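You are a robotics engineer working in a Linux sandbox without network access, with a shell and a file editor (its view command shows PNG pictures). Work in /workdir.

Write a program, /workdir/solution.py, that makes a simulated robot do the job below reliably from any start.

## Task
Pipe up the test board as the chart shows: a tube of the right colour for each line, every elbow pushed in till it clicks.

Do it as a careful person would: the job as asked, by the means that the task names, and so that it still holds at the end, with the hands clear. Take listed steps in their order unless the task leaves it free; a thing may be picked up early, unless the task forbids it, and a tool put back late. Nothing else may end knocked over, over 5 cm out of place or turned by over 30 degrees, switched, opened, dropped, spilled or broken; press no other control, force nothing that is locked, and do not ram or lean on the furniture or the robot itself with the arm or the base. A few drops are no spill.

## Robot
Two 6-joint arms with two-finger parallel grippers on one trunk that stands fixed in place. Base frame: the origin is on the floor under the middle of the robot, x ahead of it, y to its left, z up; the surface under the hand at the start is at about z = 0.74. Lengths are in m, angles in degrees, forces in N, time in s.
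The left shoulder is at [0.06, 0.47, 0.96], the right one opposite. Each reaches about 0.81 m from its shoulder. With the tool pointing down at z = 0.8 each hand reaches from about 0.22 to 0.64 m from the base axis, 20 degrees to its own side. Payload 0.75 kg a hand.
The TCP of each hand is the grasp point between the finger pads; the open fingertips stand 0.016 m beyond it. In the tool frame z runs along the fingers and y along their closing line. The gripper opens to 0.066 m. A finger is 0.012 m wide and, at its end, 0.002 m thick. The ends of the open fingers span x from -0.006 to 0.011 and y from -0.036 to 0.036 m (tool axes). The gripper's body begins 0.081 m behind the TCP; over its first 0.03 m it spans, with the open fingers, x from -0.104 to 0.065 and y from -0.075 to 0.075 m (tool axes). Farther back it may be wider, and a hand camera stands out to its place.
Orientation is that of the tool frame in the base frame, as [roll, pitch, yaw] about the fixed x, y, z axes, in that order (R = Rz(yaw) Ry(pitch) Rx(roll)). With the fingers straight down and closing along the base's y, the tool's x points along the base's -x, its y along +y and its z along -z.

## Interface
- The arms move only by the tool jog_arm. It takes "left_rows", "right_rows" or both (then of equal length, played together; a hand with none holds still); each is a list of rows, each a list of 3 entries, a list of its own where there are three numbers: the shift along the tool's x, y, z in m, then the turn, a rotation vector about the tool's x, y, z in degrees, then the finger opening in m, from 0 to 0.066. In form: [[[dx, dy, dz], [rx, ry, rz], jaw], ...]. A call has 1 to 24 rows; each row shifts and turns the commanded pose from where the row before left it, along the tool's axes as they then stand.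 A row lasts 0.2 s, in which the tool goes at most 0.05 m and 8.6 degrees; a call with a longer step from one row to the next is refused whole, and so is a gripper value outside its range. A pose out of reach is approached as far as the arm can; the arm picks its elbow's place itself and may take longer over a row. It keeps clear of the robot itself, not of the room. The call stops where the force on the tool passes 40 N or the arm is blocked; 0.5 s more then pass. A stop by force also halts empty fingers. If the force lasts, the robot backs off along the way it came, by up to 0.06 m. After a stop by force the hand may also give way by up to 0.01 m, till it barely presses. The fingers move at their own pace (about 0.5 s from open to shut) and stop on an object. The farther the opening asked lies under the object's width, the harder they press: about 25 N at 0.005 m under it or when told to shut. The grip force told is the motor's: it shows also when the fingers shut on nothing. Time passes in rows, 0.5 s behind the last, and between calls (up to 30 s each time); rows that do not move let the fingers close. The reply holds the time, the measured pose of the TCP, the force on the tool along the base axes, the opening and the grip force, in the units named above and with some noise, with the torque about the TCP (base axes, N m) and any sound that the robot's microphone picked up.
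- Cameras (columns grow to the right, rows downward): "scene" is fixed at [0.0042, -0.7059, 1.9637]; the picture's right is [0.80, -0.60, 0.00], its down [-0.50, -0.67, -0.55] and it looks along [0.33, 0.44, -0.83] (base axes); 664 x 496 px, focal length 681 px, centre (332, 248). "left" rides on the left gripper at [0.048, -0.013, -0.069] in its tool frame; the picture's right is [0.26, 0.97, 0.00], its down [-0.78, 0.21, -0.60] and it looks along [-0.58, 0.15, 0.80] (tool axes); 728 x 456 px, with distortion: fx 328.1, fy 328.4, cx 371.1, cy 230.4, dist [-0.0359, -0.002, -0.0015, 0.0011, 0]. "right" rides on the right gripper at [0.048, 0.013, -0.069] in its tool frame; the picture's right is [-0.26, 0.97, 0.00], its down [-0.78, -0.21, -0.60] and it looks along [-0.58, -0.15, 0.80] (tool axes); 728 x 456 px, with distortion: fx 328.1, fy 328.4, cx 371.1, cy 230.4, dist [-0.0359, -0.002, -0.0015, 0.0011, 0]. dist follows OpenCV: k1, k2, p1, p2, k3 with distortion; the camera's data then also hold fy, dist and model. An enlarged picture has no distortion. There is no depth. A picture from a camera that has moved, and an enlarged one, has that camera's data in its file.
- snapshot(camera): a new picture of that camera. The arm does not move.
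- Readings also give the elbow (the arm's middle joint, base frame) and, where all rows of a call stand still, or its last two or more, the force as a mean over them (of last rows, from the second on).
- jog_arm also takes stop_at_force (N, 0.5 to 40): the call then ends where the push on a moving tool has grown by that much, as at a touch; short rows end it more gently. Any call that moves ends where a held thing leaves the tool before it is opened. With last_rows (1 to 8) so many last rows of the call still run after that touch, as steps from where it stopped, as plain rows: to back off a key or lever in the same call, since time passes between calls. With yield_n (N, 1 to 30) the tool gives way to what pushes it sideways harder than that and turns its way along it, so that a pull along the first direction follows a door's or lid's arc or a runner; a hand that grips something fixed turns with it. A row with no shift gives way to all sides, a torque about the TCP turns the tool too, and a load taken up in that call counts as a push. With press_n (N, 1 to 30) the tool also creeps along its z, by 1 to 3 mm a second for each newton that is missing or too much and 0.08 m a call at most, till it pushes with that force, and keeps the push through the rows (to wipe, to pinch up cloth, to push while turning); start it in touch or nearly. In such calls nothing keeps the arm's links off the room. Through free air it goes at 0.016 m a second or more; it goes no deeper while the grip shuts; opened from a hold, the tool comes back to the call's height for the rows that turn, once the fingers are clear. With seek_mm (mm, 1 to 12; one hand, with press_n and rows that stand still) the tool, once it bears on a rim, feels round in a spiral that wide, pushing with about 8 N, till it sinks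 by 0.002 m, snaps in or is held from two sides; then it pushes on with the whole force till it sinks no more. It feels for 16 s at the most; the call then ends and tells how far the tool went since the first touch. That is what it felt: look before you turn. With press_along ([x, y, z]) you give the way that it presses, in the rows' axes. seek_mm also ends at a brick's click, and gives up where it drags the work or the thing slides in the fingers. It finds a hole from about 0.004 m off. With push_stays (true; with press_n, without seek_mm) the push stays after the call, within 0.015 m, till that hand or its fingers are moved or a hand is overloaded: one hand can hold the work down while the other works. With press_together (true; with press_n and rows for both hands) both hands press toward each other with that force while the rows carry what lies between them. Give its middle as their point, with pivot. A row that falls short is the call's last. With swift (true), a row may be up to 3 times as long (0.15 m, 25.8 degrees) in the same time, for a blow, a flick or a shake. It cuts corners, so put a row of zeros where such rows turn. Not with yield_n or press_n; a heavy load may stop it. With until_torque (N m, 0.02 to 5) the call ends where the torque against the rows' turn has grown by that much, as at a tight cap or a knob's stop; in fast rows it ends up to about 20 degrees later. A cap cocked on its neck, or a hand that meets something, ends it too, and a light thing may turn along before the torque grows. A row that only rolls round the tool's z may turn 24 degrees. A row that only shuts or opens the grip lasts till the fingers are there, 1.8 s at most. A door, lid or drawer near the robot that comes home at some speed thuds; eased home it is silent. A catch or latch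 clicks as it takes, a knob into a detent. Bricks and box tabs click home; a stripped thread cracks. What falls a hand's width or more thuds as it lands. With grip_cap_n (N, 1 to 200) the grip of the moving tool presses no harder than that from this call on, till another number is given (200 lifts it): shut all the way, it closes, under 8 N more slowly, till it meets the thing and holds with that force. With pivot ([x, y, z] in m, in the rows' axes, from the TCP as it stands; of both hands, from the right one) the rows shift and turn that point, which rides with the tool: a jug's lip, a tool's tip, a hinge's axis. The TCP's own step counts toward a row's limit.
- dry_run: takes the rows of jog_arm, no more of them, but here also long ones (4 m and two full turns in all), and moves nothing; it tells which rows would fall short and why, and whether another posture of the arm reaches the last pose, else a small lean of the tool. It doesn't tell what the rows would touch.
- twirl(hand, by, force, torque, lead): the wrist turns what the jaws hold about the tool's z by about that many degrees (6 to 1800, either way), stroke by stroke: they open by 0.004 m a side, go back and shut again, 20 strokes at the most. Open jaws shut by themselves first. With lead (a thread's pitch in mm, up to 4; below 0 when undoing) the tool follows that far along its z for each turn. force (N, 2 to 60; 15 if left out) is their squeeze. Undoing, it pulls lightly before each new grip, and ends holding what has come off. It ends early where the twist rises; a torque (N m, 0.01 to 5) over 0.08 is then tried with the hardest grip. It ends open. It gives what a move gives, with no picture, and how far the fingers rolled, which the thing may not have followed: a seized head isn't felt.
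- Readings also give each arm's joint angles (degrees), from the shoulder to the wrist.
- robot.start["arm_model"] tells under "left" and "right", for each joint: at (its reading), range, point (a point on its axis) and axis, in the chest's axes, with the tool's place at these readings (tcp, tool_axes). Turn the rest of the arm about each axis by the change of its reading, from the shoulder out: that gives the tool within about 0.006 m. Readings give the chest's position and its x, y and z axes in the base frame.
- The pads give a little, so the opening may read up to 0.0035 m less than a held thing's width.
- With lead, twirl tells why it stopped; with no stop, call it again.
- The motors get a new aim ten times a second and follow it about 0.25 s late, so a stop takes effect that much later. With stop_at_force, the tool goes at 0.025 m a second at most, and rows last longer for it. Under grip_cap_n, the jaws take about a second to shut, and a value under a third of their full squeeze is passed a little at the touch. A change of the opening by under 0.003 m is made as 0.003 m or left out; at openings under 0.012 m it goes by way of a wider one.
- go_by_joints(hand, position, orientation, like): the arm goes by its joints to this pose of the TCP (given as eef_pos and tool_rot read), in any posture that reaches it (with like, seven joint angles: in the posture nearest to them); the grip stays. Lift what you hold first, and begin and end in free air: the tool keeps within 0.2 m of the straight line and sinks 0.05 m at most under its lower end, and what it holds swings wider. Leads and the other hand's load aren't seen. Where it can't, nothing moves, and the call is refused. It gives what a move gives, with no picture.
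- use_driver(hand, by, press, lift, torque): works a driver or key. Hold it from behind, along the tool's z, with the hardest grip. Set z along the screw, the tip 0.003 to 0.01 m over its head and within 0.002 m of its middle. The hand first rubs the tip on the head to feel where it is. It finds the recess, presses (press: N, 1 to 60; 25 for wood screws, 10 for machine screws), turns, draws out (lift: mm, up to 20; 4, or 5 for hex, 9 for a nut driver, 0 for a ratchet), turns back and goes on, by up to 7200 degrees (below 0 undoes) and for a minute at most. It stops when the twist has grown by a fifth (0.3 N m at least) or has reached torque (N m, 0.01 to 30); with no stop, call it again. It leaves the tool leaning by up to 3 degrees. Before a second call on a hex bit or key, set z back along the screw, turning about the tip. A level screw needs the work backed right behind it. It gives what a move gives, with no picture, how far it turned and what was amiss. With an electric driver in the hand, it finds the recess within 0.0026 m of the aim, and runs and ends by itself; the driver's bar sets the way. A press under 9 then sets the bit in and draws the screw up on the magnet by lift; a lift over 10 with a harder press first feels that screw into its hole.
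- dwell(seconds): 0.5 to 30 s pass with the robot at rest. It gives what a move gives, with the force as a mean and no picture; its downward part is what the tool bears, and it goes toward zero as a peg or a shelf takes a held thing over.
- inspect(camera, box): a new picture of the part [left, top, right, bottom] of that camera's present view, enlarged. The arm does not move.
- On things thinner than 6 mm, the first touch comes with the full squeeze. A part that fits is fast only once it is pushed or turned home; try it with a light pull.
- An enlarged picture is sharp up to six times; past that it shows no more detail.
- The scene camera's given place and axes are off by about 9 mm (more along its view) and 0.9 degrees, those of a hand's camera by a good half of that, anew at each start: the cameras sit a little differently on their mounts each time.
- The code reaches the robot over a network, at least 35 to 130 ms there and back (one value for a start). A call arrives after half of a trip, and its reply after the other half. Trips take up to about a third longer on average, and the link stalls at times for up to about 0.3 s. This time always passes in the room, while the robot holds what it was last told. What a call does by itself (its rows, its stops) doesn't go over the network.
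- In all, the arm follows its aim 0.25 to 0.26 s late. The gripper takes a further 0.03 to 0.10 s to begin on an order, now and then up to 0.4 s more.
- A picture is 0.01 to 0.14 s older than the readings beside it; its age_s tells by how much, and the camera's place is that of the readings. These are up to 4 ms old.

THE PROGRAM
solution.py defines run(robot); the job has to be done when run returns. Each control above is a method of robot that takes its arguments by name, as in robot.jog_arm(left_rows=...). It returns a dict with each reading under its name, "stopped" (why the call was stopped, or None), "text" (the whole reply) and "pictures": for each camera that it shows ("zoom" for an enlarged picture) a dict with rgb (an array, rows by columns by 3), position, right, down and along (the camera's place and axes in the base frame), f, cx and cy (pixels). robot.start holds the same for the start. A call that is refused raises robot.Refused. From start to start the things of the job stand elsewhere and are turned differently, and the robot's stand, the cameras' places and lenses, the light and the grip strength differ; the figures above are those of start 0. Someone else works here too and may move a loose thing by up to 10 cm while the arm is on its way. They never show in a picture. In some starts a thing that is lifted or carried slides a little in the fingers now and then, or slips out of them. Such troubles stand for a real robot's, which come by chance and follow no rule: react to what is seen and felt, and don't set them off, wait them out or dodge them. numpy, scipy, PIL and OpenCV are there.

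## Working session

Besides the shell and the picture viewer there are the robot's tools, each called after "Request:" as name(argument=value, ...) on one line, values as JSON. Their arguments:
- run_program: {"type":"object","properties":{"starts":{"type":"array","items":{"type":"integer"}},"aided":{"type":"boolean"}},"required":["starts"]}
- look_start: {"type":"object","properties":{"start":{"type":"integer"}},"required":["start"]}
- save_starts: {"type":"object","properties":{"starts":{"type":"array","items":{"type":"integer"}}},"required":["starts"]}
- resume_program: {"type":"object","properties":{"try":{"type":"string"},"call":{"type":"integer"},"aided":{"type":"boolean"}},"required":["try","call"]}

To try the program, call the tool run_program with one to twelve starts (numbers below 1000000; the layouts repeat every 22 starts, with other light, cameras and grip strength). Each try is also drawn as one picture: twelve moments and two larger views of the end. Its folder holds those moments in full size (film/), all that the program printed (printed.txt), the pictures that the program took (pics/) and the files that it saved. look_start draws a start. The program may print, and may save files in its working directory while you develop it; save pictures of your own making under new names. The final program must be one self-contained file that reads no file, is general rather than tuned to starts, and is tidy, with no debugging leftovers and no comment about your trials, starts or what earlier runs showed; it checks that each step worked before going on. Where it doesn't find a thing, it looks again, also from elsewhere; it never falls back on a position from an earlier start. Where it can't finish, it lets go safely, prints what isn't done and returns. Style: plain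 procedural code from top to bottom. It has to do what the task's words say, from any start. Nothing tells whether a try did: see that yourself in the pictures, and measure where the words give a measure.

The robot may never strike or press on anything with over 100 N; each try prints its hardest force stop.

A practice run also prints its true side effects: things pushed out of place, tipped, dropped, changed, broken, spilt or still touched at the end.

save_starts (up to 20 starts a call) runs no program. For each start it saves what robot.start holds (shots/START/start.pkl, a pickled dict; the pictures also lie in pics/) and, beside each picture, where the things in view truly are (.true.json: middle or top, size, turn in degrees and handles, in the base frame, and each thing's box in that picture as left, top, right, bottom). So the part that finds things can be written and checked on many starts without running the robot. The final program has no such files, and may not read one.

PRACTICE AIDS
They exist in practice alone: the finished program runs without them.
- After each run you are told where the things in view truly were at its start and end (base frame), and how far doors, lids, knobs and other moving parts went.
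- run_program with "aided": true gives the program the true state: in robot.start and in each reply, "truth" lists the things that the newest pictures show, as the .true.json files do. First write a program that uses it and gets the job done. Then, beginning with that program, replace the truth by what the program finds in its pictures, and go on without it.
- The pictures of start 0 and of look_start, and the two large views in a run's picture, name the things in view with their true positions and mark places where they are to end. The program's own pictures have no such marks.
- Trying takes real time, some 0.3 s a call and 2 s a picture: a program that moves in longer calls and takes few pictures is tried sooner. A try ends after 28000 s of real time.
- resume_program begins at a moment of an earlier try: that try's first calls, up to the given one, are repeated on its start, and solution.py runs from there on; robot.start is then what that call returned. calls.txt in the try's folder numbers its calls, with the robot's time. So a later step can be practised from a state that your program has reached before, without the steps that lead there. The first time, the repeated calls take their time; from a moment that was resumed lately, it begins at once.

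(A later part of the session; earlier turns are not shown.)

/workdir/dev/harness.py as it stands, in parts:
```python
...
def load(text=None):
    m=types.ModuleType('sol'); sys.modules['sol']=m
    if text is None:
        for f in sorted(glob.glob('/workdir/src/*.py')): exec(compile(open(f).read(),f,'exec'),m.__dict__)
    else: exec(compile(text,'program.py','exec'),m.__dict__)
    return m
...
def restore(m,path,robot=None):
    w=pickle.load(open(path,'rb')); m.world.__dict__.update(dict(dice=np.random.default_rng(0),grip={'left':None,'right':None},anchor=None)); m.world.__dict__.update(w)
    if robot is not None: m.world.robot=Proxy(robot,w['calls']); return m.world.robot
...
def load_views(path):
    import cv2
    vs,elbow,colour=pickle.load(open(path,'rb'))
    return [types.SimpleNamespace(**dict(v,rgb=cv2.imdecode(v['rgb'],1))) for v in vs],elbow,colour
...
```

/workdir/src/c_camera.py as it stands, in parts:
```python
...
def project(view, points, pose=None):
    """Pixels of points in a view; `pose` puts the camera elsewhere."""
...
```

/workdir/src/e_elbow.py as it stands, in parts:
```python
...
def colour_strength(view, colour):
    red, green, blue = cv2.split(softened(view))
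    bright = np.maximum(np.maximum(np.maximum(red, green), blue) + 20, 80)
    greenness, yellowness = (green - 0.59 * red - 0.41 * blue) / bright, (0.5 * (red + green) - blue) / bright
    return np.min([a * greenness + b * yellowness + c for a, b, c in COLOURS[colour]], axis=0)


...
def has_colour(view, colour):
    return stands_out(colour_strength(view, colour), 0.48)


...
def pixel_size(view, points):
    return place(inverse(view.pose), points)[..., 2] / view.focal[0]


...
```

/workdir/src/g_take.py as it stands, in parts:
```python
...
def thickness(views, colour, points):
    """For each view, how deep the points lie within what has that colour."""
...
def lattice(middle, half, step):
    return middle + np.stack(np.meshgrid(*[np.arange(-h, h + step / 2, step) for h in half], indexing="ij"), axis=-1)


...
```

View /workdir/tmp/a.png

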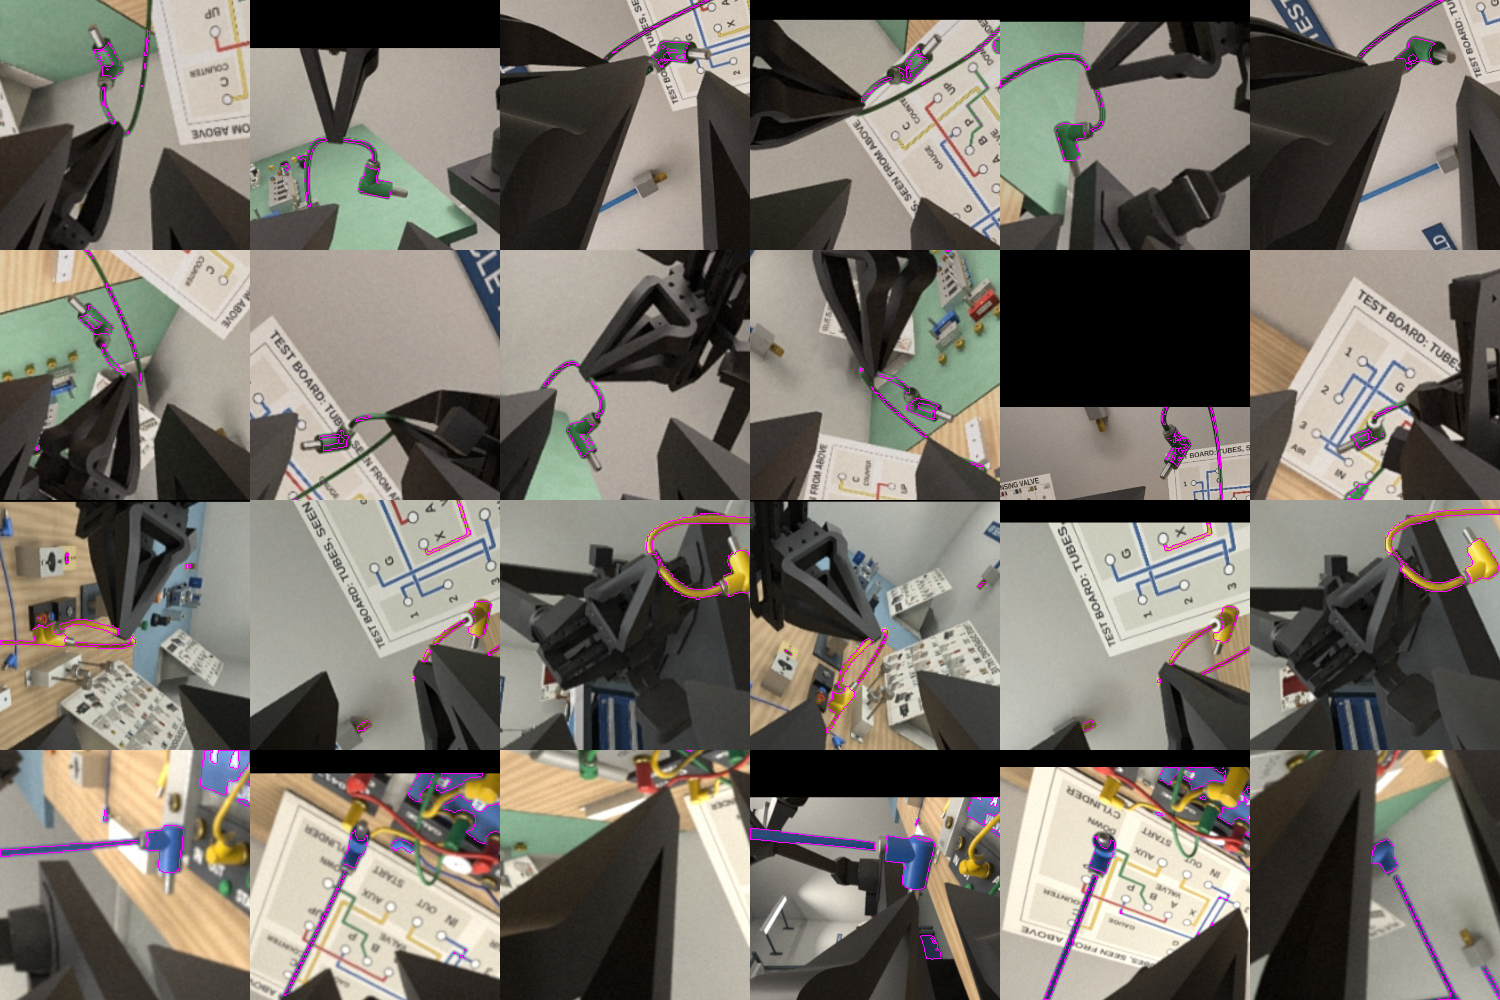

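```bash
cd /workdir && cat > tmp/t.py <<'E'
from harness import *
import cv2
m=load(); restore(m,'runs/034_start7/cp0724.pkl')
rows=[]
vs,E,col=load_views(f'runs/034_start7/v0724_LOST.pkl'); v2=load_views(f'runs/034_start7/v0807_LOST.pkl')[0]
P=m.lattice(E[:3,3],(0.06,)*3,0.003).reshape(-1,3)
def spot(vs):
    d=m.thickness(vs,col,P); return P[np.clip(d,-0.002,0.004).sum(axis=0).argmax()]
a=spot(vs); P=m.lattice(load_views(f'runs/034_start7/v0807_LOST.pkl')[1][:3,3],(0.06,)*3,0.003).reshape(-1,3); b=spot(v2)
for v,p in [(v,a) for v in vs[:4]]+[(v,b) for v in v2[:5]]:
    c=m.project(v,p); s=0.025/m.pixel_size(v,p); g=np.linspace(-s,s,160); px=np.float32(np.stack(np.meshgrid(g,g),-1)+c)
    im=cv2.remap(v.rgb,px,None,cv2.INTER_LINEAR)[...,::-1].copy(); st=cv2.remap(m.colour_strength(v,col),px,None,cv2.INTER_LINEAR)
    k=cv2.remap(np.uint8(m.has_colour(v,col))*255,px,None,cv2.INTER_NEAREST)
    rows.append(np.vstack([im,cv2.applyColorMap(np.uint8(np.clip(st,0,1)*255),cv2.COLORMAP_JET),np.dstack([k]*3)]))
    print(im[80,80,::-1],np.percentile(st[60:100,60:100],[25,50,75,95]).round(2))
cv2.imwrite('tmp/a.png',np.hstack(rows))
E
dev/py tmp/t.py
```

```text
[36 75 41] [0.43 0.71 0.81 0.93]
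[44 98 55] [0.83 0.96 1.01 1.06]
[ 61 105  70] [0.59 0.73 0.81 0.96]
[35 71 38] [0.26 0.55 0.65 0.92]
[37 64 36] [0.38 0.65 0.77 0.91]
[36 56 34] [-0.23  0.39  0.58  0.68]
[ 54 113  68] [0.59 0.9  1.   1.04]
[34 59 31] [0.23 0.58 0.71 0.87]
[31 57 34] [-0.35  0.53  0.68  0.75]
```

View /workdir/tmp/a.png

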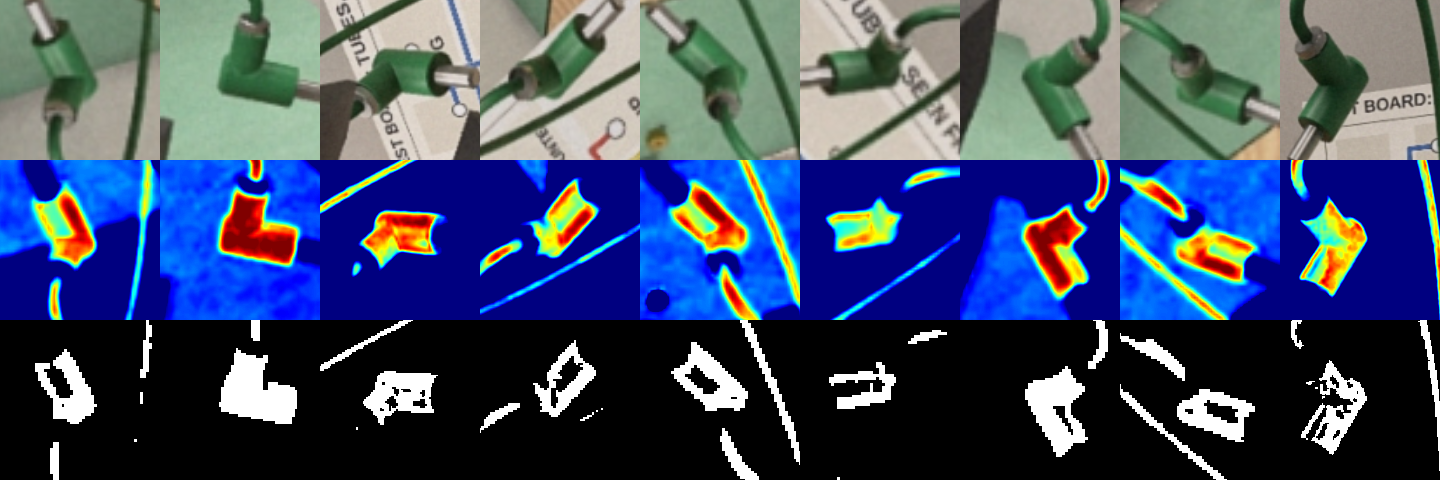

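```bash
cd /workdir; wc -l src/*.py; ls dev runs | head -100
```

```text
  145 src/a_head.py
  148 src/b_move.py
  220 src/b_room.py
   88 src/c_camera.py
  151 src/d_board.py
  160 src/e_elbow.py
  144 src/f_table.py
   75 src/f_z_chart.py
  314 src/g_take.py
  146 src/h_pick.py
  159 src/i_insert.py
   25 src/y_note.py
  170 src/z_main.py
 1945 total
dev:
P.pkl
__pycache__
armfit.py
armfit2.py
ba.py
diag.py
draw.py
ed.py
fake.py
full.sh
harness.py
kin.py
kins.py
last.sh
lead.py
multi.sh
notes.sh
obs.pkl
obs2.pkl
plot.py
ports.py
py
res.sh
sum.py
top.py
tr.py
tr2.py
vis.py

runs:
002_start1
003_start0
004_start0
004_start3
004_start5
005_start3
006_start10
006_start12
006_start14
006_start3
007_start3
008_start3
009_start3
010_start3
011_start3
012_start3
013_start3
014_start3
015_start3
016_start3
017_start3
018_start3
019_start3
020_start3
021_start3
022_start3
023_start3
024_start3
025_start0
025_start1
025_start10
025_start2
025_start3
025_start4
025_start5
025_start6
025_start7
025_start8
025_start9
026_start11
026_start12
026_start13
026_start14
026_start15
026_start16
026_start17
026_start18
026_start19
027_start0
027_start3
028_start3
029_start3
030_start0
030_start1
030_start2
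030_start3
030_start4
030_start6
031_start0
032_start0
033_start3
034_start0
034_start1
034_start13
034_start2
034_start3
034_start4
034_start5
034_start6
```

```bash
cd /workdir; cat src/a_head.py src/b_move.py
```

```text
import itertools
import time
from types import SimpleNamespace as Record

import cv2
import numpy as np
from scipy.spatial.transform import Rotation

cv2.setNumThreads(1)
DEG = np.pi / 180
HANDS = ("left", "right")
OTHER = {"left": "right", "right": "left"}
UP = np.array([0.0, 0.0, 1.0])
world = Record()  # all that the program knows; filled by begin()


class Setback(Exception):
    """A step did not work out; the caller makes things safe and tries again."""


# ---------------------------------------------------------------- geometry

def unit(v):
    return v / np.maximum(np.linalg.norm(v, axis=-1, keepdims=True), 1e-12)


def length(v):
    return np.linalg.norm(v, axis=-1)


def turn(axis, angle):
    """Rotation matrices about the x, y or z axis (0, 1, 2)."""
    angle = np.asarray(angle, float)
    i, j = (axis + 1) % 3, (axis + 2) % 3
    rot = np.zeros(angle.shape + (3, 3))
    rot[..., axis, axis] = 1
    rot[..., i, i] = rot[..., j, j] = np.cos(angle)
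    rot[..., j, i] = np.sin(angle)
    rot[..., i, j] = -rot[..., j, i]
    return rot


def frame(rot=np.eye(3), origin=(0, 0, 0)):
    rot, origin = np.asarray(rot, float), np.asarray(origin, float)
    pose = np.zeros(np.broadcast_shapes(rot.shape[:-2], origin.shape[:-1]) + (4, 4))
    pose[..., :3, :3], pose[..., :3, 3], pose[..., 3, 3] = rot, origin, 1
    return pose


def inverse(pose):
    rot = np.swapaxes(pose[..., :3, :3], -1, -2)
    return frame(rot, -(rot @ pose[..., :3, 3:])[..., 0])


def place(pose, points):
    """Points given in the frame(s) `pose`, in the outer frame."""
    points = np.asarray(points, float)
    if points.ndim == 1:
        return pose[..., :3, :3] @ points + pose[..., :3, 3]
    return points @ np.swapaxes(pose[..., :3, :3], -1, -2) + pose[..., None, :3, 3]


def shifted(pose, shift):
    return frame(pose[..., :3, :3], pose[..., :3, 3] + shift)


def nudge(v):
    """The frame(s) of a rotation vector v[:3] and a shift v[3:]."""
    return frame(Rotation.from_rotvec(v[..., :3]).as_matrix(), v[..., 3:6])


def rotvec(rot):
    return Rotation.from_matrix(rot).as_rotvec()


def misfit(a, b):
    """Distance and angle between two poses."""
    return length(a[:3, 3] - b[:3, 3]), length(rotvec(a[:3, :3].T @ b[:3, :3]))


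def angle_between(a, b):
    return np.arccos(np.clip(np.sum(unit(a) * unit(b), axis=-1), -1, 1))


# ---------------------------------------------------------------- arm kinematics

SIDE = {"left": -1, "right": 1}
UPPER_ARM = np.array([0.05955, 0.0, 0.3])
FOREARM, WRIST_TO_TCP = 0.3, 0.1997
JOINT_LOW = np.array([-170, -30, 20, -168, 14, -170]) * DEG
JOINT_HIGH = np.array([170, 66, 152, 168, 121, 170]) * DEG


def arm_chain(hand, q):
    """The arm's middle joint, its wrist and the tool's pose at joint angles q."""
    side = SIDE[hand]
    base = turn(2, side * q[..., 0])
    fore = base @ turn(1, q[..., 1] + q[..., 2])
    rot = fore @ turn(2, side * q[..., 3]) @ turn(1, q[..., 4]) @ turn(2, side * q[..., 5])
    middle = world.shoulder[hand] + base @ turn(1, q[..., 1]) @ UPPER_ARM
    wrist = middle + FOREARM * fore[..., 2]
    return middle, wrist, frame(rot, wrist + WRIST_TO_TCP * rot[..., 2])


def forward(hand, q):
    return arm_chain(hand, q)[2]


def solve_joints(hand, pose):
    """Joint angles for the tool pose(s), and the margin to the nearest joint limit."""
    side, upper = SIDE[hand], length(UPPER_ARM)
    kink = np.arctan2(UPPER_ARM[0], UPPER_ARM[2])
    wrist = pose[..., :3, 3] - WRIST_TO_TCP * pose[..., :3, 2] - world.shoulder[hand]
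    cosine = (length(wrist) ** 2 - upper ** 2 - FOREARM ** 2) / (2 * upper * FOREARM)
    bend = np.arccos(np.clip(cosine, -1, 1))
    swing = np.arctan2(wrist[..., 1], wrist[..., 0])
    lean = (np.arctan2(length(wrist[..., :2]), wrist[..., 2])
            - np.arctan2(FOREARM * np.sin(bend), upper + FOREARM * np.cos(bend)))
    rest = np.swapaxes(turn(2, swing) @ turn(1, lean + bend), -1, -2) @ pose[..., :3, :3]
    q = np.stack([side * swing, lean - kink, bend + kink,
                  side * np.arctan2(rest[..., 1, 2], rest[..., 0, 2]),
                  np.arccos(np.clip(rest[..., 2, 2], -1, 1)),
                  side * np.arctan2(rest[..., 2, 1], -rest[..., 2, 0])], axis=-1)
    return q, np.where(cosine > 1, -1.0, joint_margin(hand, q))


def joint_margin(hand, q):
    read = q - world.offset[hand]
    return np.minimum(read - JOINT_LOW, JOINT_HIGH - read).min(axis=-1)


def joints_for_reading(hand, near, pose):
    """The joint readings near `near` that go with the finer reading of the tool's pose."""
    poses = forward(hand, near + np.vstack([np.zeros(6), 1e-5 * np.eye(6)]))
    poses = np.concatenate([poses, pose[None]])
    gaps = np.hstack([(poses[1:, :3, 3] - poses[0, :3, 3]) / 1e-4,
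                      rotvec(poses[1:, :3, :3] @ poses[0, :3, :3].T) / (0.04 * DEG)])
    slope = gaps[:6].T / 1e-5
    return near + np.linalg.solve(slope.T @ slope + np.eye(6) / (0.1 * DEG) ** 2, slope.T @ gaps[6])


def tool_pose(point, tilt, heading, roll):
    """The tool at `point`, tilted from straight down toward `heading`, rolled about itself."""
    return frame(turn(2, heading) @ turn(1, np.pi - np.asarray(tilt)) @ turn(2, roll), point)


# ---------------------------------------------------------------- moving

JAW_OPEN = 0.066
STICTION = np.array([0.15, 0.85, 0.35, 0.15, 0.15, 0.2]) * DEG  # half of each joint's dead band


def read_pose(reply, hand):
    rot = Rotation.from_euler("xyz", reply[hand + "_tool_rot"], degrees=True).as_matrix()
    return frame(rot, reply[hand + "_eef_pos"])


def take_readings(reply):
    world.reply = reply
    for hand in HANDS:
        near = np.delete(reply[hand + "_joint angles"], 2) * DEG
        world.read[hand] = joints_for_reading(hand, near, read_pose(reply, hand))
    return reply


def joints(hand):
    return world.read[hand] + world.offset[hand]


def tool(hand):
    """Where the tool truly is."""
    return forward(hand, joints(hand))


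def opening(hand):
    return world.reply[hand + "_opening"]


def sag(hand, q):
    """How far a joint's command has to lead for the arm's weight alone."""
    reach = length(forward(hand, q)[..., :2, 3] - world.shoulder[hand][:2])
    lead = np.zeros(np.shape(q))
    lead[..., 1] = -(1.6 * reach - 0.3) * DEG
    return lead


def rows_between(poses, jaw):
    steps = inverse(poses[:-1]) @ poses[1:]
    return [[step[:3, 3].tolist(), (rotvec(step[:3, :3]) / DEG).tolist(), jaw] for step in steps]


def spread(hand, path, stride):
    """Commanded poses along a path of joint angles, eased and spaced for rows of `stride`."""
    fine = np.linspace(0, len(path) - 1, 24 * len(path))
    dense = np.stack([np.interp(fine, np.arange(len(path)), column) for column in path.T], axis=1)
    poses = forward(hand, dense)
    steps = inverse(poses[:-1]) @ poses[1:]
    cost = np.maximum.reduce([length(steps[:, :3, 3]) / stride,
                              length(rotvec(steps[:, :3, :3])) / (7.5 * DEG),
                              np.abs(np.diff(dense, axis=0)).max(axis=1) / (12 * DEG)])
    return dense, np.concatenate([[0], np.cumsum(cost + 1e-9)])


def send(paths, stride=0.04, rest=0):
    """Play paths of commanded joint angles, one for each hand that is to move."""
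    spreads = {hand: spread(hand, np.vstack([world.command[hand], path]), stride)
               for hand, path in paths.items()}
    count = int(max(cost[-1] for _, cost in spreads.values()) * 1.05) + 1
    speed = np.concatenate([[0.5], np.ones(count - 1), [0.5]]) if count > 1 else np.ones(1)
    share = np.concatenate([[0], np.cumsum(speed) / speed.sum(), np.ones(rest)])
    plans = {hand: np.stack([np.interp(share * cost[-1], cost, column) for column in dense.T], axis=1)
             for hand, (dense, cost) in spreads.items()}
    for first in range(0, len(share) - 1, 24):
        parts = {hand: plan[first:first + 25] for hand, plan in plans.items()}
        jog({hand: rows_between(forward(hand, part), world.jaw[hand]) for hand, part in parts.items()})
        world.command.update({hand: part[-1] for hand, part in parts.items()})


def jog(rows):
    """Play rows; if they are cut short, take up the commands from where the arms have got to."""
    reply = take_readings(world.robot.jog_arm(**{hand + "_rows": rows[hand] for hand in rows}))
    short = any("out of reach" in key for key in reply)
    if "pop" in str(reply.get("heard")):
        world.popped = True
    if reply["stopped"] or short:
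        for hand in rows:
            world.command[hand] = world.read[hand]
            if short:
                restart_command(hand)
        raise Setback(reply["stopped"] or "a pose was out of reach")


def restart_command(hand):
    try:
        take_readings(world.robot.go_by_joints(hand=hand, position=world.reply[hand + "_eef_pos"],
                                               orientation=world.reply[hand + "_tool_rot"],
                                               like=world.reply[hand + "_joint angles"]))
    except world.robot.Refused:
        pass


def commands_for(hand, path):
    """Commands that bring the joints along `path` in spite of their weight and friction."""
    path = np.vstack([joints(hand), path])
    lead = world.command[hand] - world.read[hand] - sag(hand, path[0])
    commands = []
    for before, after in zip(path[:-1], path[1:]):
        step = after - before
        wanted = np.sign(step) * np.where(np.abs(step) > 2 * DEG, STICTION,
                                          np.maximum(np.sign(step) * lead, 0.8 * STICTION))
        lead = lead + np.minimum(np.abs(step) / (0.1 * DEG), 1) * (wanted - lead)
        commands.append(after - world.offset[hand] + sag(hand, after) + lead)
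    return np.array(commands)


def follow(paths, **options):
    """Move along paths of true joint angles."""
    send({hand: commands_for(hand, path) for hand, path in paths.items()}, **options)


def straight(hand, target, start=None):
    """Joint angles along the straight way to a tool pose, or None where it cannot be gone."""
    start = tool(hand) if start is None else start
    distance, angle = misfit(start, target)
    share = np.linspace(0, 1, int(max(distance / 0.02, angle / (8 * DEG))) + 2)[:, None]
    rot = Rotation.from_rotvec(share * rotvec(start[:3, :3].T @ target[:3, :3])).as_matrix()
    poses = frame(start[:3, :3] @ rot, start[:3, 3] + share * (target[:3, 3] - start[:3, 3]))
    q, margin = solve_joints(hand, poses)
    if margin[1:].min() < min(margin[0], 0) - 3 * DEG or np.abs(np.diff(q, axis=0)).max() > 45 * DEG:
        return None
    return q[1:]


def glide(hand, target, **options):
    path = straight(hand, target)
    if path is None:
        raise Setback("a pose is out of reach")
    follow({hand: path}, **options)


def settle(hand, target, tolerance=0.0008, tries=5):
    """Bring the fingertips to a pose in free air, correcting by the readings."""
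    for _ in range(tries):
        distance, angle = misfit(tool(hand), target)
        if distance < tolerance and angle < 1.5 * DEG:
            break
        glide(hand, target, stride=0.015)
    return misfit(tool(hand), target)[0]


def set_jaw(hand, width):
    world.jaw[hand] = float(width)
    jog({hand: [[[0, 0, 0], [0, 0, 0], float(width)]] * 2})
```

```bash
cd /workdir; cat src/b_room.py src/c_camera.py
```

```text
# ---------------------------------------------------------------- keeping clear

TABLE_Z, PORT_HEIGHT = 0.74, 0.033
TIP = 0.016  # from the tool's point to the fingertips
# What is screwed to the table, in mm from the board: x from and to, y from and to, height.
FIXTURES = np.array([
    (-155, 170, -128, 98, 10), (-143, 163, -120, 92, 30), (-27, 13, 43, 83, 42), (130, 158, -105, 12, 45),
    (-372, -180, 106, 137, 18), (-372, -180, -166, -134, 18), (194, 340, 106, 137, 18), (194, 340, -166, -134, 18),
    (-800, -440, 92, 140, 135), (-800, -460, -15, 35, 40), (-800, -440, -114, -60, 50)]) / 1000


def hand_balls(hand, jaw):
    """Balls (x, y, z, radius) in the tool's frame that fill the gripper; the fingers come first."""
    balls = []
    for z in (14.6, 11, 6, 0, -8, -18, -31, -46, -64):
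        half, radius = min(6 + 0.3 * (16 - z), 25), min(1 + 0.22 * (16 - z), 15)
        balls += [(x, side * (jaw * 500 + radius), z, radius) for side in (-1, 1)
                  for x in np.linspace(radius - half, half - radius, int(0.7 * half / radius) + 1 + (z < 0))]
    balls += [(x, y, -95, 19) for x in (-6, 14) for y in (-61, -30, 0, 30, 61)]
    balls += [(53, 13 * SIDE[hand], -79, 16), (-87, -8, -116, 30), (-87, 8, -116, 30), (-48, 0, -122, 22),
              (0, 0, -125, 30), (0, 0, -160, 40), (0, 0, -200, 40)]
    return np.array(balls) / 1000


FINGER_BALLS = int((hand_balls("left", 0)[:, 2] > -0.07).sum())


def arm_balls(hand, q, jaw=None):
    """Middles and radii of the balls that fill a hand and its forearm."""
    middle, wrist, pose = arm_chain(hand, q)
    balls = hand_balls(hand, opening(hand) if jaw is None else jaw)
    forearm = wrist[..., None, :] + np.linspace(0.15, 1, 6)[:, None] * (middle - wrist)[..., None, :]
    return np.concatenate([place(pose, balls[:, :3]), forearm], axis=-2), np.append(balls[:, 3], [0.04] * 6)


def ball_gaps(first, second):
    """The least gap between two sets of balls."""
    a, b = np.float32(first[0] - [0.45, 0, 0.9]), np.float32(second[0] - [0.45, 0, 0.9])
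    squares = (a * a).sum(-1)[..., None] + (b * b).sum(-1)[..., None, :] - 2 * a @ np.swapaxes(b, -1, -2)
    return (np.sqrt(np.maximum(squares, 0)) - np.float32(first[1][:, None] + second[1])).min(axis=(-2, -1))


def box_distance(points, low, high):
    return length(np.maximum(np.maximum(np.asarray(low) - points, points - high), 0))


def room_distance(points):
    """How far points are from the table and from all that is fixed on it."""
    flat = points.reshape(-1, 3)
    x, y, z = np.float32(place(inverse(world.board), flat) + PORT_HEIGHT * UP).T
    distance = np.minimum(z, box_distance(place(inverse(world.chart[0]), flat), *world.chart[1:]))
    for left, right, front, back, top in np.float32(FIXTURES):
        distance = np.minimum(distance, np.sqrt((x - np.clip(x, left, right)) ** 2 + (y - np.clip(y, front, back)) ** 2
                                                + np.maximum(z - top, 0) ** 2))
    return distance.reshape(points.shape[:-1])


def stand_distance(points):
    """How far points are from the space that the robot keeps free round its own stand."""
    columns = [np.hypot(np.maximum(length((points - shoulder)[..., :2]) - 0.13, 0), np.maximum(points[..., 2] - 1.0, 0))
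               for shoulder in world.shoulder.values()]
    return np.minimum.reduce(columns + [box_distance(points, (-1, -1, 0), (0.15, 1, TABLE_Z)) - 0.1,
                                        box_distance(points, (-1, -0.35, 0), (-0.05, 0.35, 2))])


def room_gaps(balls):
    return (np.minimum(room_distance(balls[0]), stand_distance(balls[0])) - balls[1]).min(axis=-1)


def gaps_at(postures, jaws={}):
    """The least gap of the arms to the room and to one another; an arm not named stays as it is."""
    balls = {hand: arm_balls(hand, postures.get(hand, joints(hand)), jaws.get(hand)) for hand in HANDS}
    gaps = ball_gaps(balls["left"], balls["right"])
    for hand in postures:
        gaps = np.minimum(gaps, room_gaps(balls[hand]))
    return gaps


def reach_with_wrist(hand, points, wrists):
    """Joint angles that bring the tool to points with the wrist's three angles given."""
    upper, kink = length(UPPER_ARM), np.arctan2(UPPER_ARM[0], UPPER_ARM[2])
    fore = FOREARM * UP + WRIST_TO_TCP * (turn(2, SIDE[hand] * wrists[..., 0]) @ turn(1, wrists[..., 1]))[..., 2]
    span, crook = length(fore[..., ::2]), np.arctan2(fore[..., 0], fore[..., 2])
    x, y, z = np.moveaxis(points - world.shoulder[hand], -1, 0)
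    out = np.sqrt(np.maximum(x * x + y * y - fore[..., 1] ** 2, 1e-6))
    bend = np.arccos(np.clip((out * out + z * z - upper ** 2 - span ** 2) / (2 * upper * span), -1, 1))
    lean = np.arctan2(out, z) - np.arctan2(span * np.sin(bend), upper + span * np.cos(bend))
    swing = np.arctan2(y, x) - np.arctan2(fore[..., 1], out)
    return np.concatenate([np.stack([SIDE[hand] * swing, lean - kink, bend + kink - crook], axis=-1), wrists], axis=-1)


def leg(starts, ends):
    """Paths on which the tools go straight while the wrists turn evenly."""
    spans = {hand: [np.append(forward(hand, q)[:3, 3], q[3:]) for q in (starts[hand], ends[hand])] for hand in ends}
    count = max(length(b[:3] - a[:3]) / 0.015 + np.abs(b[3:] - a[3:]).max() / (7 * DEG) for a, b in spans.values())
    lines = {hand: np.linspace(a, b, int(count) + 2) for hand, (a, b) in spans.items()}
    return {hand: reach_with_wrist(hand, line[:, :3], line[:, 3:]) for hand, line in lines.items()}


def plan_route(goals, room=0.015):
    """Paths to goal postures that keep clear of everything and spare the tube, by way of a third posture if need be."""
    starts = {hand: joints(hand) for hand in goals}

    def slack(paths):
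        margin = np.min([joint_margin(hand, path) for hand, path in paths.items()], axis=0)
        return np.array([gaps_at(paths) - room, load_slack(paths), 0.1 * margin])

    first, last = (slack({hand: q[None] for hand, q in postures.items()}) for postures in (starts, goals))

    def shortfall(paths, low_start, low_end):
        values = slack(paths)
        steps = np.arange(values.shape[1])
        least = np.minimum(np.minimum(low_start + 0.002 * steps, low_end + 0.002 * steps[::-1]) - 0.002, 0)
        gaps, load, limits = (least - values).max(axis=1)
        return load if max(gaps, limits) <= 0 else np.inf

    direct = leg(starts, goals)
    strain = shortfall(direct, first, last)
    best, least_strain = (direct, strain) if strain < 0.02 else (None, 0.02)
    for attempt in range(250):
        if least_strain <= 0.00008 * attempt:
            break
        stray, share = min(0.2 + attempt / 60, 1.5), world.dice.choice([0, 1, world.dice.uniform(), world.dice.uniform()])
        together = world.dice.normal([0, 0, 0.05], 0.07, 3)
        via = {}
        for hand, path in direct.items():
            q = path[int(share * (len(path) - 1))]
            via[hand] = reach_with_wrist(hand, forward(hand, q)[:3, 3] + stray * (together + world.dice.normal(0, 0.04, 3)),
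                                         q[3:] + stray * world.dice.normal(0, 0.6, 3))
        if shortfall({hand: q[None] for hand, q in via.items()}, 0.002, 0.002) < least_strain:
            there, on = leg(starts, via), leg(via, goals)
            strain = shortfall(there, first, 0)
            if strain < least_strain and (strain := max(strain, shortfall(on, 0, last))) < least_strain:
                best, least_strain = {hand: np.vstack([there[hand], on[hand][1:]]) for hand in goals}, strain
    return best


TUBE_LENGTH = 0.268  # from the middle of one elbow to the other's
OUTLET = np.array([0.028, 0, 0])  # in an elbow's frame, where its tube can begin to bend
SPAN, TAUT = 0.187, 0.204  # how far two such outlets may be apart: at ease, and at the most


def outlet(hand, q):
    """Where the long part of the tube leaves a hand."""
    return place(forward(hand, q), world.grip[hand].outlet)


def load_slack(postures, hands=None):
    """How far the tube in the hands is from being pulled taut, dragged or wound round one of `hands`."""
    both = {hand: postures.get(hand, joints(hand)) for hand in HANDS}
    holders = [hand for hand in HANDS if world.grip[hand]]
    ends = [outlet(hand, both[hand]) for hand in holders]
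    slack = np.ones(np.broadcast_shapes(*[q.shape[:-1] for q in both.values()]))
    if not ends:
        return slack
    hangs = len(ends) == 1 and world.anchor is None
    if len(ends) == 1:
        ends.append(ends[0] + world.hanging if hangs else world.anchor)
    share, chord = np.linspace(0, 1, 24), ends[1] - ends[0]
    tube = ends[0][..., None, :] + share[:, None] * chord[..., None, :], 0.004 + 0.015 * share * hangs
    carried = any(world.grip[hand] for hand in hands or postures)
    for hand in hands or (HANDS if carried else postures):
        slack = np.minimum(slack, ball_gaps(tube, arm_balls(hand, both[hand])) - (0 if world.grip[hand] else 0.008))
    if not carried:
        return slack
    for hand, way in zip(holders, (1, -1)):
        ahead = np.sum(way * unit(chord) * forward(hand, both[hand])[..., :3, 2], axis=-1)
        slack = np.minimum(slack, 0.05 * (ahead + (0.3 if world.grip[hand].kind == "stem" else 0.65)))
    return np.minimum(slack, room_gaps(tube) - 0.04 if hangs else 2 * (world.span - length(chord)))


def lenience():
    """How much less slack will do, after mishaps."""
    return 0.005 * min(world.mishaps, 3)


def go(goals, **options):
    """Move the arms to goal postures; False if no way was found."""
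    paths = plan_route(goals)
    if paths:
        follow({hand: path[1:] for hand, path in paths.items()}, **options)
    return bool(paths)


def travel(hand, target, **options):
    q, margin = solve_joints(hand, target)
    if margin < -2 * DEG or not go({hand: q}, **options):
        raise Setback(f"the {hand} arm finds no free way")


def posture_cost(hand, poses):
    """Joint angles for tool poses and how awkward they are; infinite where out of reach."""
    q, margin = solve_joints(hand, poses)
    return q, np.where(margin > 3 * DEG, np.exp(-np.abs(margin) / (8 * DEG)), np.inf)


def best_postures(poses, costs, room=0.02, fixed={}):
    """Numbers and joint angles of the tool poses at which all is clear, the cheapest first."""
    postures = {}
    for hand in poses:
        postures[hand], awkward = posture_cost(hand, poses[hand])
        costs = costs + awkward + 0.15 * length(postures[hand] - joints(hand))
    order = np.argsort(costs)[:min(np.isfinite(costs).sum(), 1000)]
    for first in range(0, len(order), 100):
        batch = {hand: q[order[first:first + 100]] for hand, q in postures.items()}
        both = {**{hand: q[None] for hand, q in fixed.items()}, **batch}
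        clear = [room_gaps(arm_balls(hand, q)) > room for hand, q in batch.items()]
        clear += [ball_gaps(*[arm_balls(hand, both.get(hand, joints(hand))) for hand in HANDS]) > room, load_slack(both) > 0.002 - lenience()]
        for n in np.nonzero(np.all(clear, axis=0))[0]:
            yield order[first + n], {**fixed, **{hand: q[n] for hand, q in batch.items()}}


def go_to_first(choices, what, **options):
    """Go to the first of the postures to which there is a way; returns its number."""
    for number, goals in itertools.islice(choices, 8):
        if go(goals, **options):
            return number
    raise Setback("no way was found to " + what)

# ---------------------------------------------------------------- pictures

def nominal_mount(hand):
    side = SIDE[hand]
    right = unit(np.array([-0.2558 * side, 0.9667, 0.0]))
    along = unit(np.array([-0.5769, -0.1527 * side, 0.8024]))
    return frame(np.column_stack([right, np.cross(along, right), along]),
                 [0.0478, 0.01265 * side, -0.06935])


def given_pose(picture):
    u, _, v = np.linalg.svd(np.column_stack([picture["right"], picture["down"], picture["along"]]))
    return frame(u @ v, picture["position"])


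def camera_at(hand, q):
    return forward(hand, q) @ world.mount[hand]


def make_view(hand, picture):
    given = shifted(given_pose(picture), -world.camera_bias[hand])
    world.read[hand] = joints_for_reading(hand, world.read[hand], given @ inverse(nominal_mount(hand)))
    fingers = [[part[:FINGER_BALLS] for part in arm_balls(side, joints(side))] for side in HANDS]
    return Record(hand=hand, rgb=picture["rgb"], read=world.read[hand], pose=camera_at(hand, joints(hand)),
                  fingers=[np.concatenate(parts) for parts in zip(*fingers)],
                  focal=np.array([picture["f"], picture.get("fy", picture["f"])]),
                  centre=np.array([picture["cx"], picture["cy"]]), dist=picture.get("dist"))


def project(view, points, pose=None):
    """Pixels of points in a view; `pose` puts the camera elsewhere."""
    local = place(inverse(view.pose if pose is None else pose), points)
    xy = local[..., :2] / np.maximum(local[..., 2:], 1e-3)
    if view.dist is not None:
        k1, k2, p1, p2, k3 = view.dist
        x, y = xy[..., 0], xy[..., 1]
        r = np.minimum(x * x + y * y, 3)
        gain = 1 + r * (k1 + r * (k2 + r * k3))
        xy = np.stack([x * gain + 2 * p1 * x * y + p2 * (r + 2 * x * x),
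                       y * gain + p1 * (r + 2 * y * y) + 2 * p2 * x * y], axis=-1)
    return xy * view.focal + view.centre


def rays(view, pixels):
    xy = (np.asarray(pixels, float).reshape(-1, 2) - view.centre) / view.focal
    if view.dist is not None and len(xy):
        xy = cv2.undistortPoints(xy[:, None], np.eye(3), np.asarray(view.dist, float))[:, 0]
    return unit(np.column_stack([xy, np.ones(len(xy))]) @ view.pose[:3, :3].T)


def in_picture(view, pixels, border=0):
    size = np.array(view.rgb.shape[1::-1])
    return np.all((pixels >= border) & (pixels <= size - 1 - border), axis=-1)


def is_hidden(eyes, points, balls):
    """Whether balls stand between each eye and each point."""
    sights, middles = (np.float32(spots - eyes[..., None, :]) for spots in (points, balls[0]))
    ahead = unit(sights) @ np.swapaxes(middles, -1, -2)
    along = np.clip(ahead, 0, length(sights)[..., None])
    return np.any((middles ** 2).sum(-1)[..., None, :] + along * (along - 2 * ahead) < (balls[1] + 0.0012) ** 2, axis=-1)


def snapshot(hand):
    return make_view(hand, world.robot.snapshot(camera=hand)["pictures"][hand])


def close_up(hand, point, radius):
    """An enlarged picture of what lies within `radius` of a point; None if it is out of view."""
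    lens, camera = world.lens[hand], camera_at(hand, joints(hand))
    depth = place(inverse(camera), point)[2]
    size = np.array(lens.rgb.shape[1::-1])
    middle = project(lens, point, camera)
    if depth < 0.02 or not in_picture(lens, middle, 2):
        return None
    half = size * np.clip(radius * lens.focal[0] / depth / size[1], 1 / 12, 1 / 2)
    middle = np.clip(middle, half, size - half)
    box = np.concatenate([middle - half, middle + half]).round().astype(int).tolist()
    return make_view(hand, world.robot.inspect(camera=hand, box=box)["pictures"]["zoom"])


def flatten(view, plane, xs, ys, image=None):
    """The picture as it lies on the x-y plane of the frame `plane`."""
    grid = np.stack([*np.meshgrid(xs, ys), np.zeros((len(ys), len(xs)))], axis=-1)
    pixels = project(view, place(plane, grid)).astype(np.float32)
    return cv2.remap(view.rgb if image is None else image, pixels[..., 0], pixels[..., 1], cv2.INTER_LINEAR)
```

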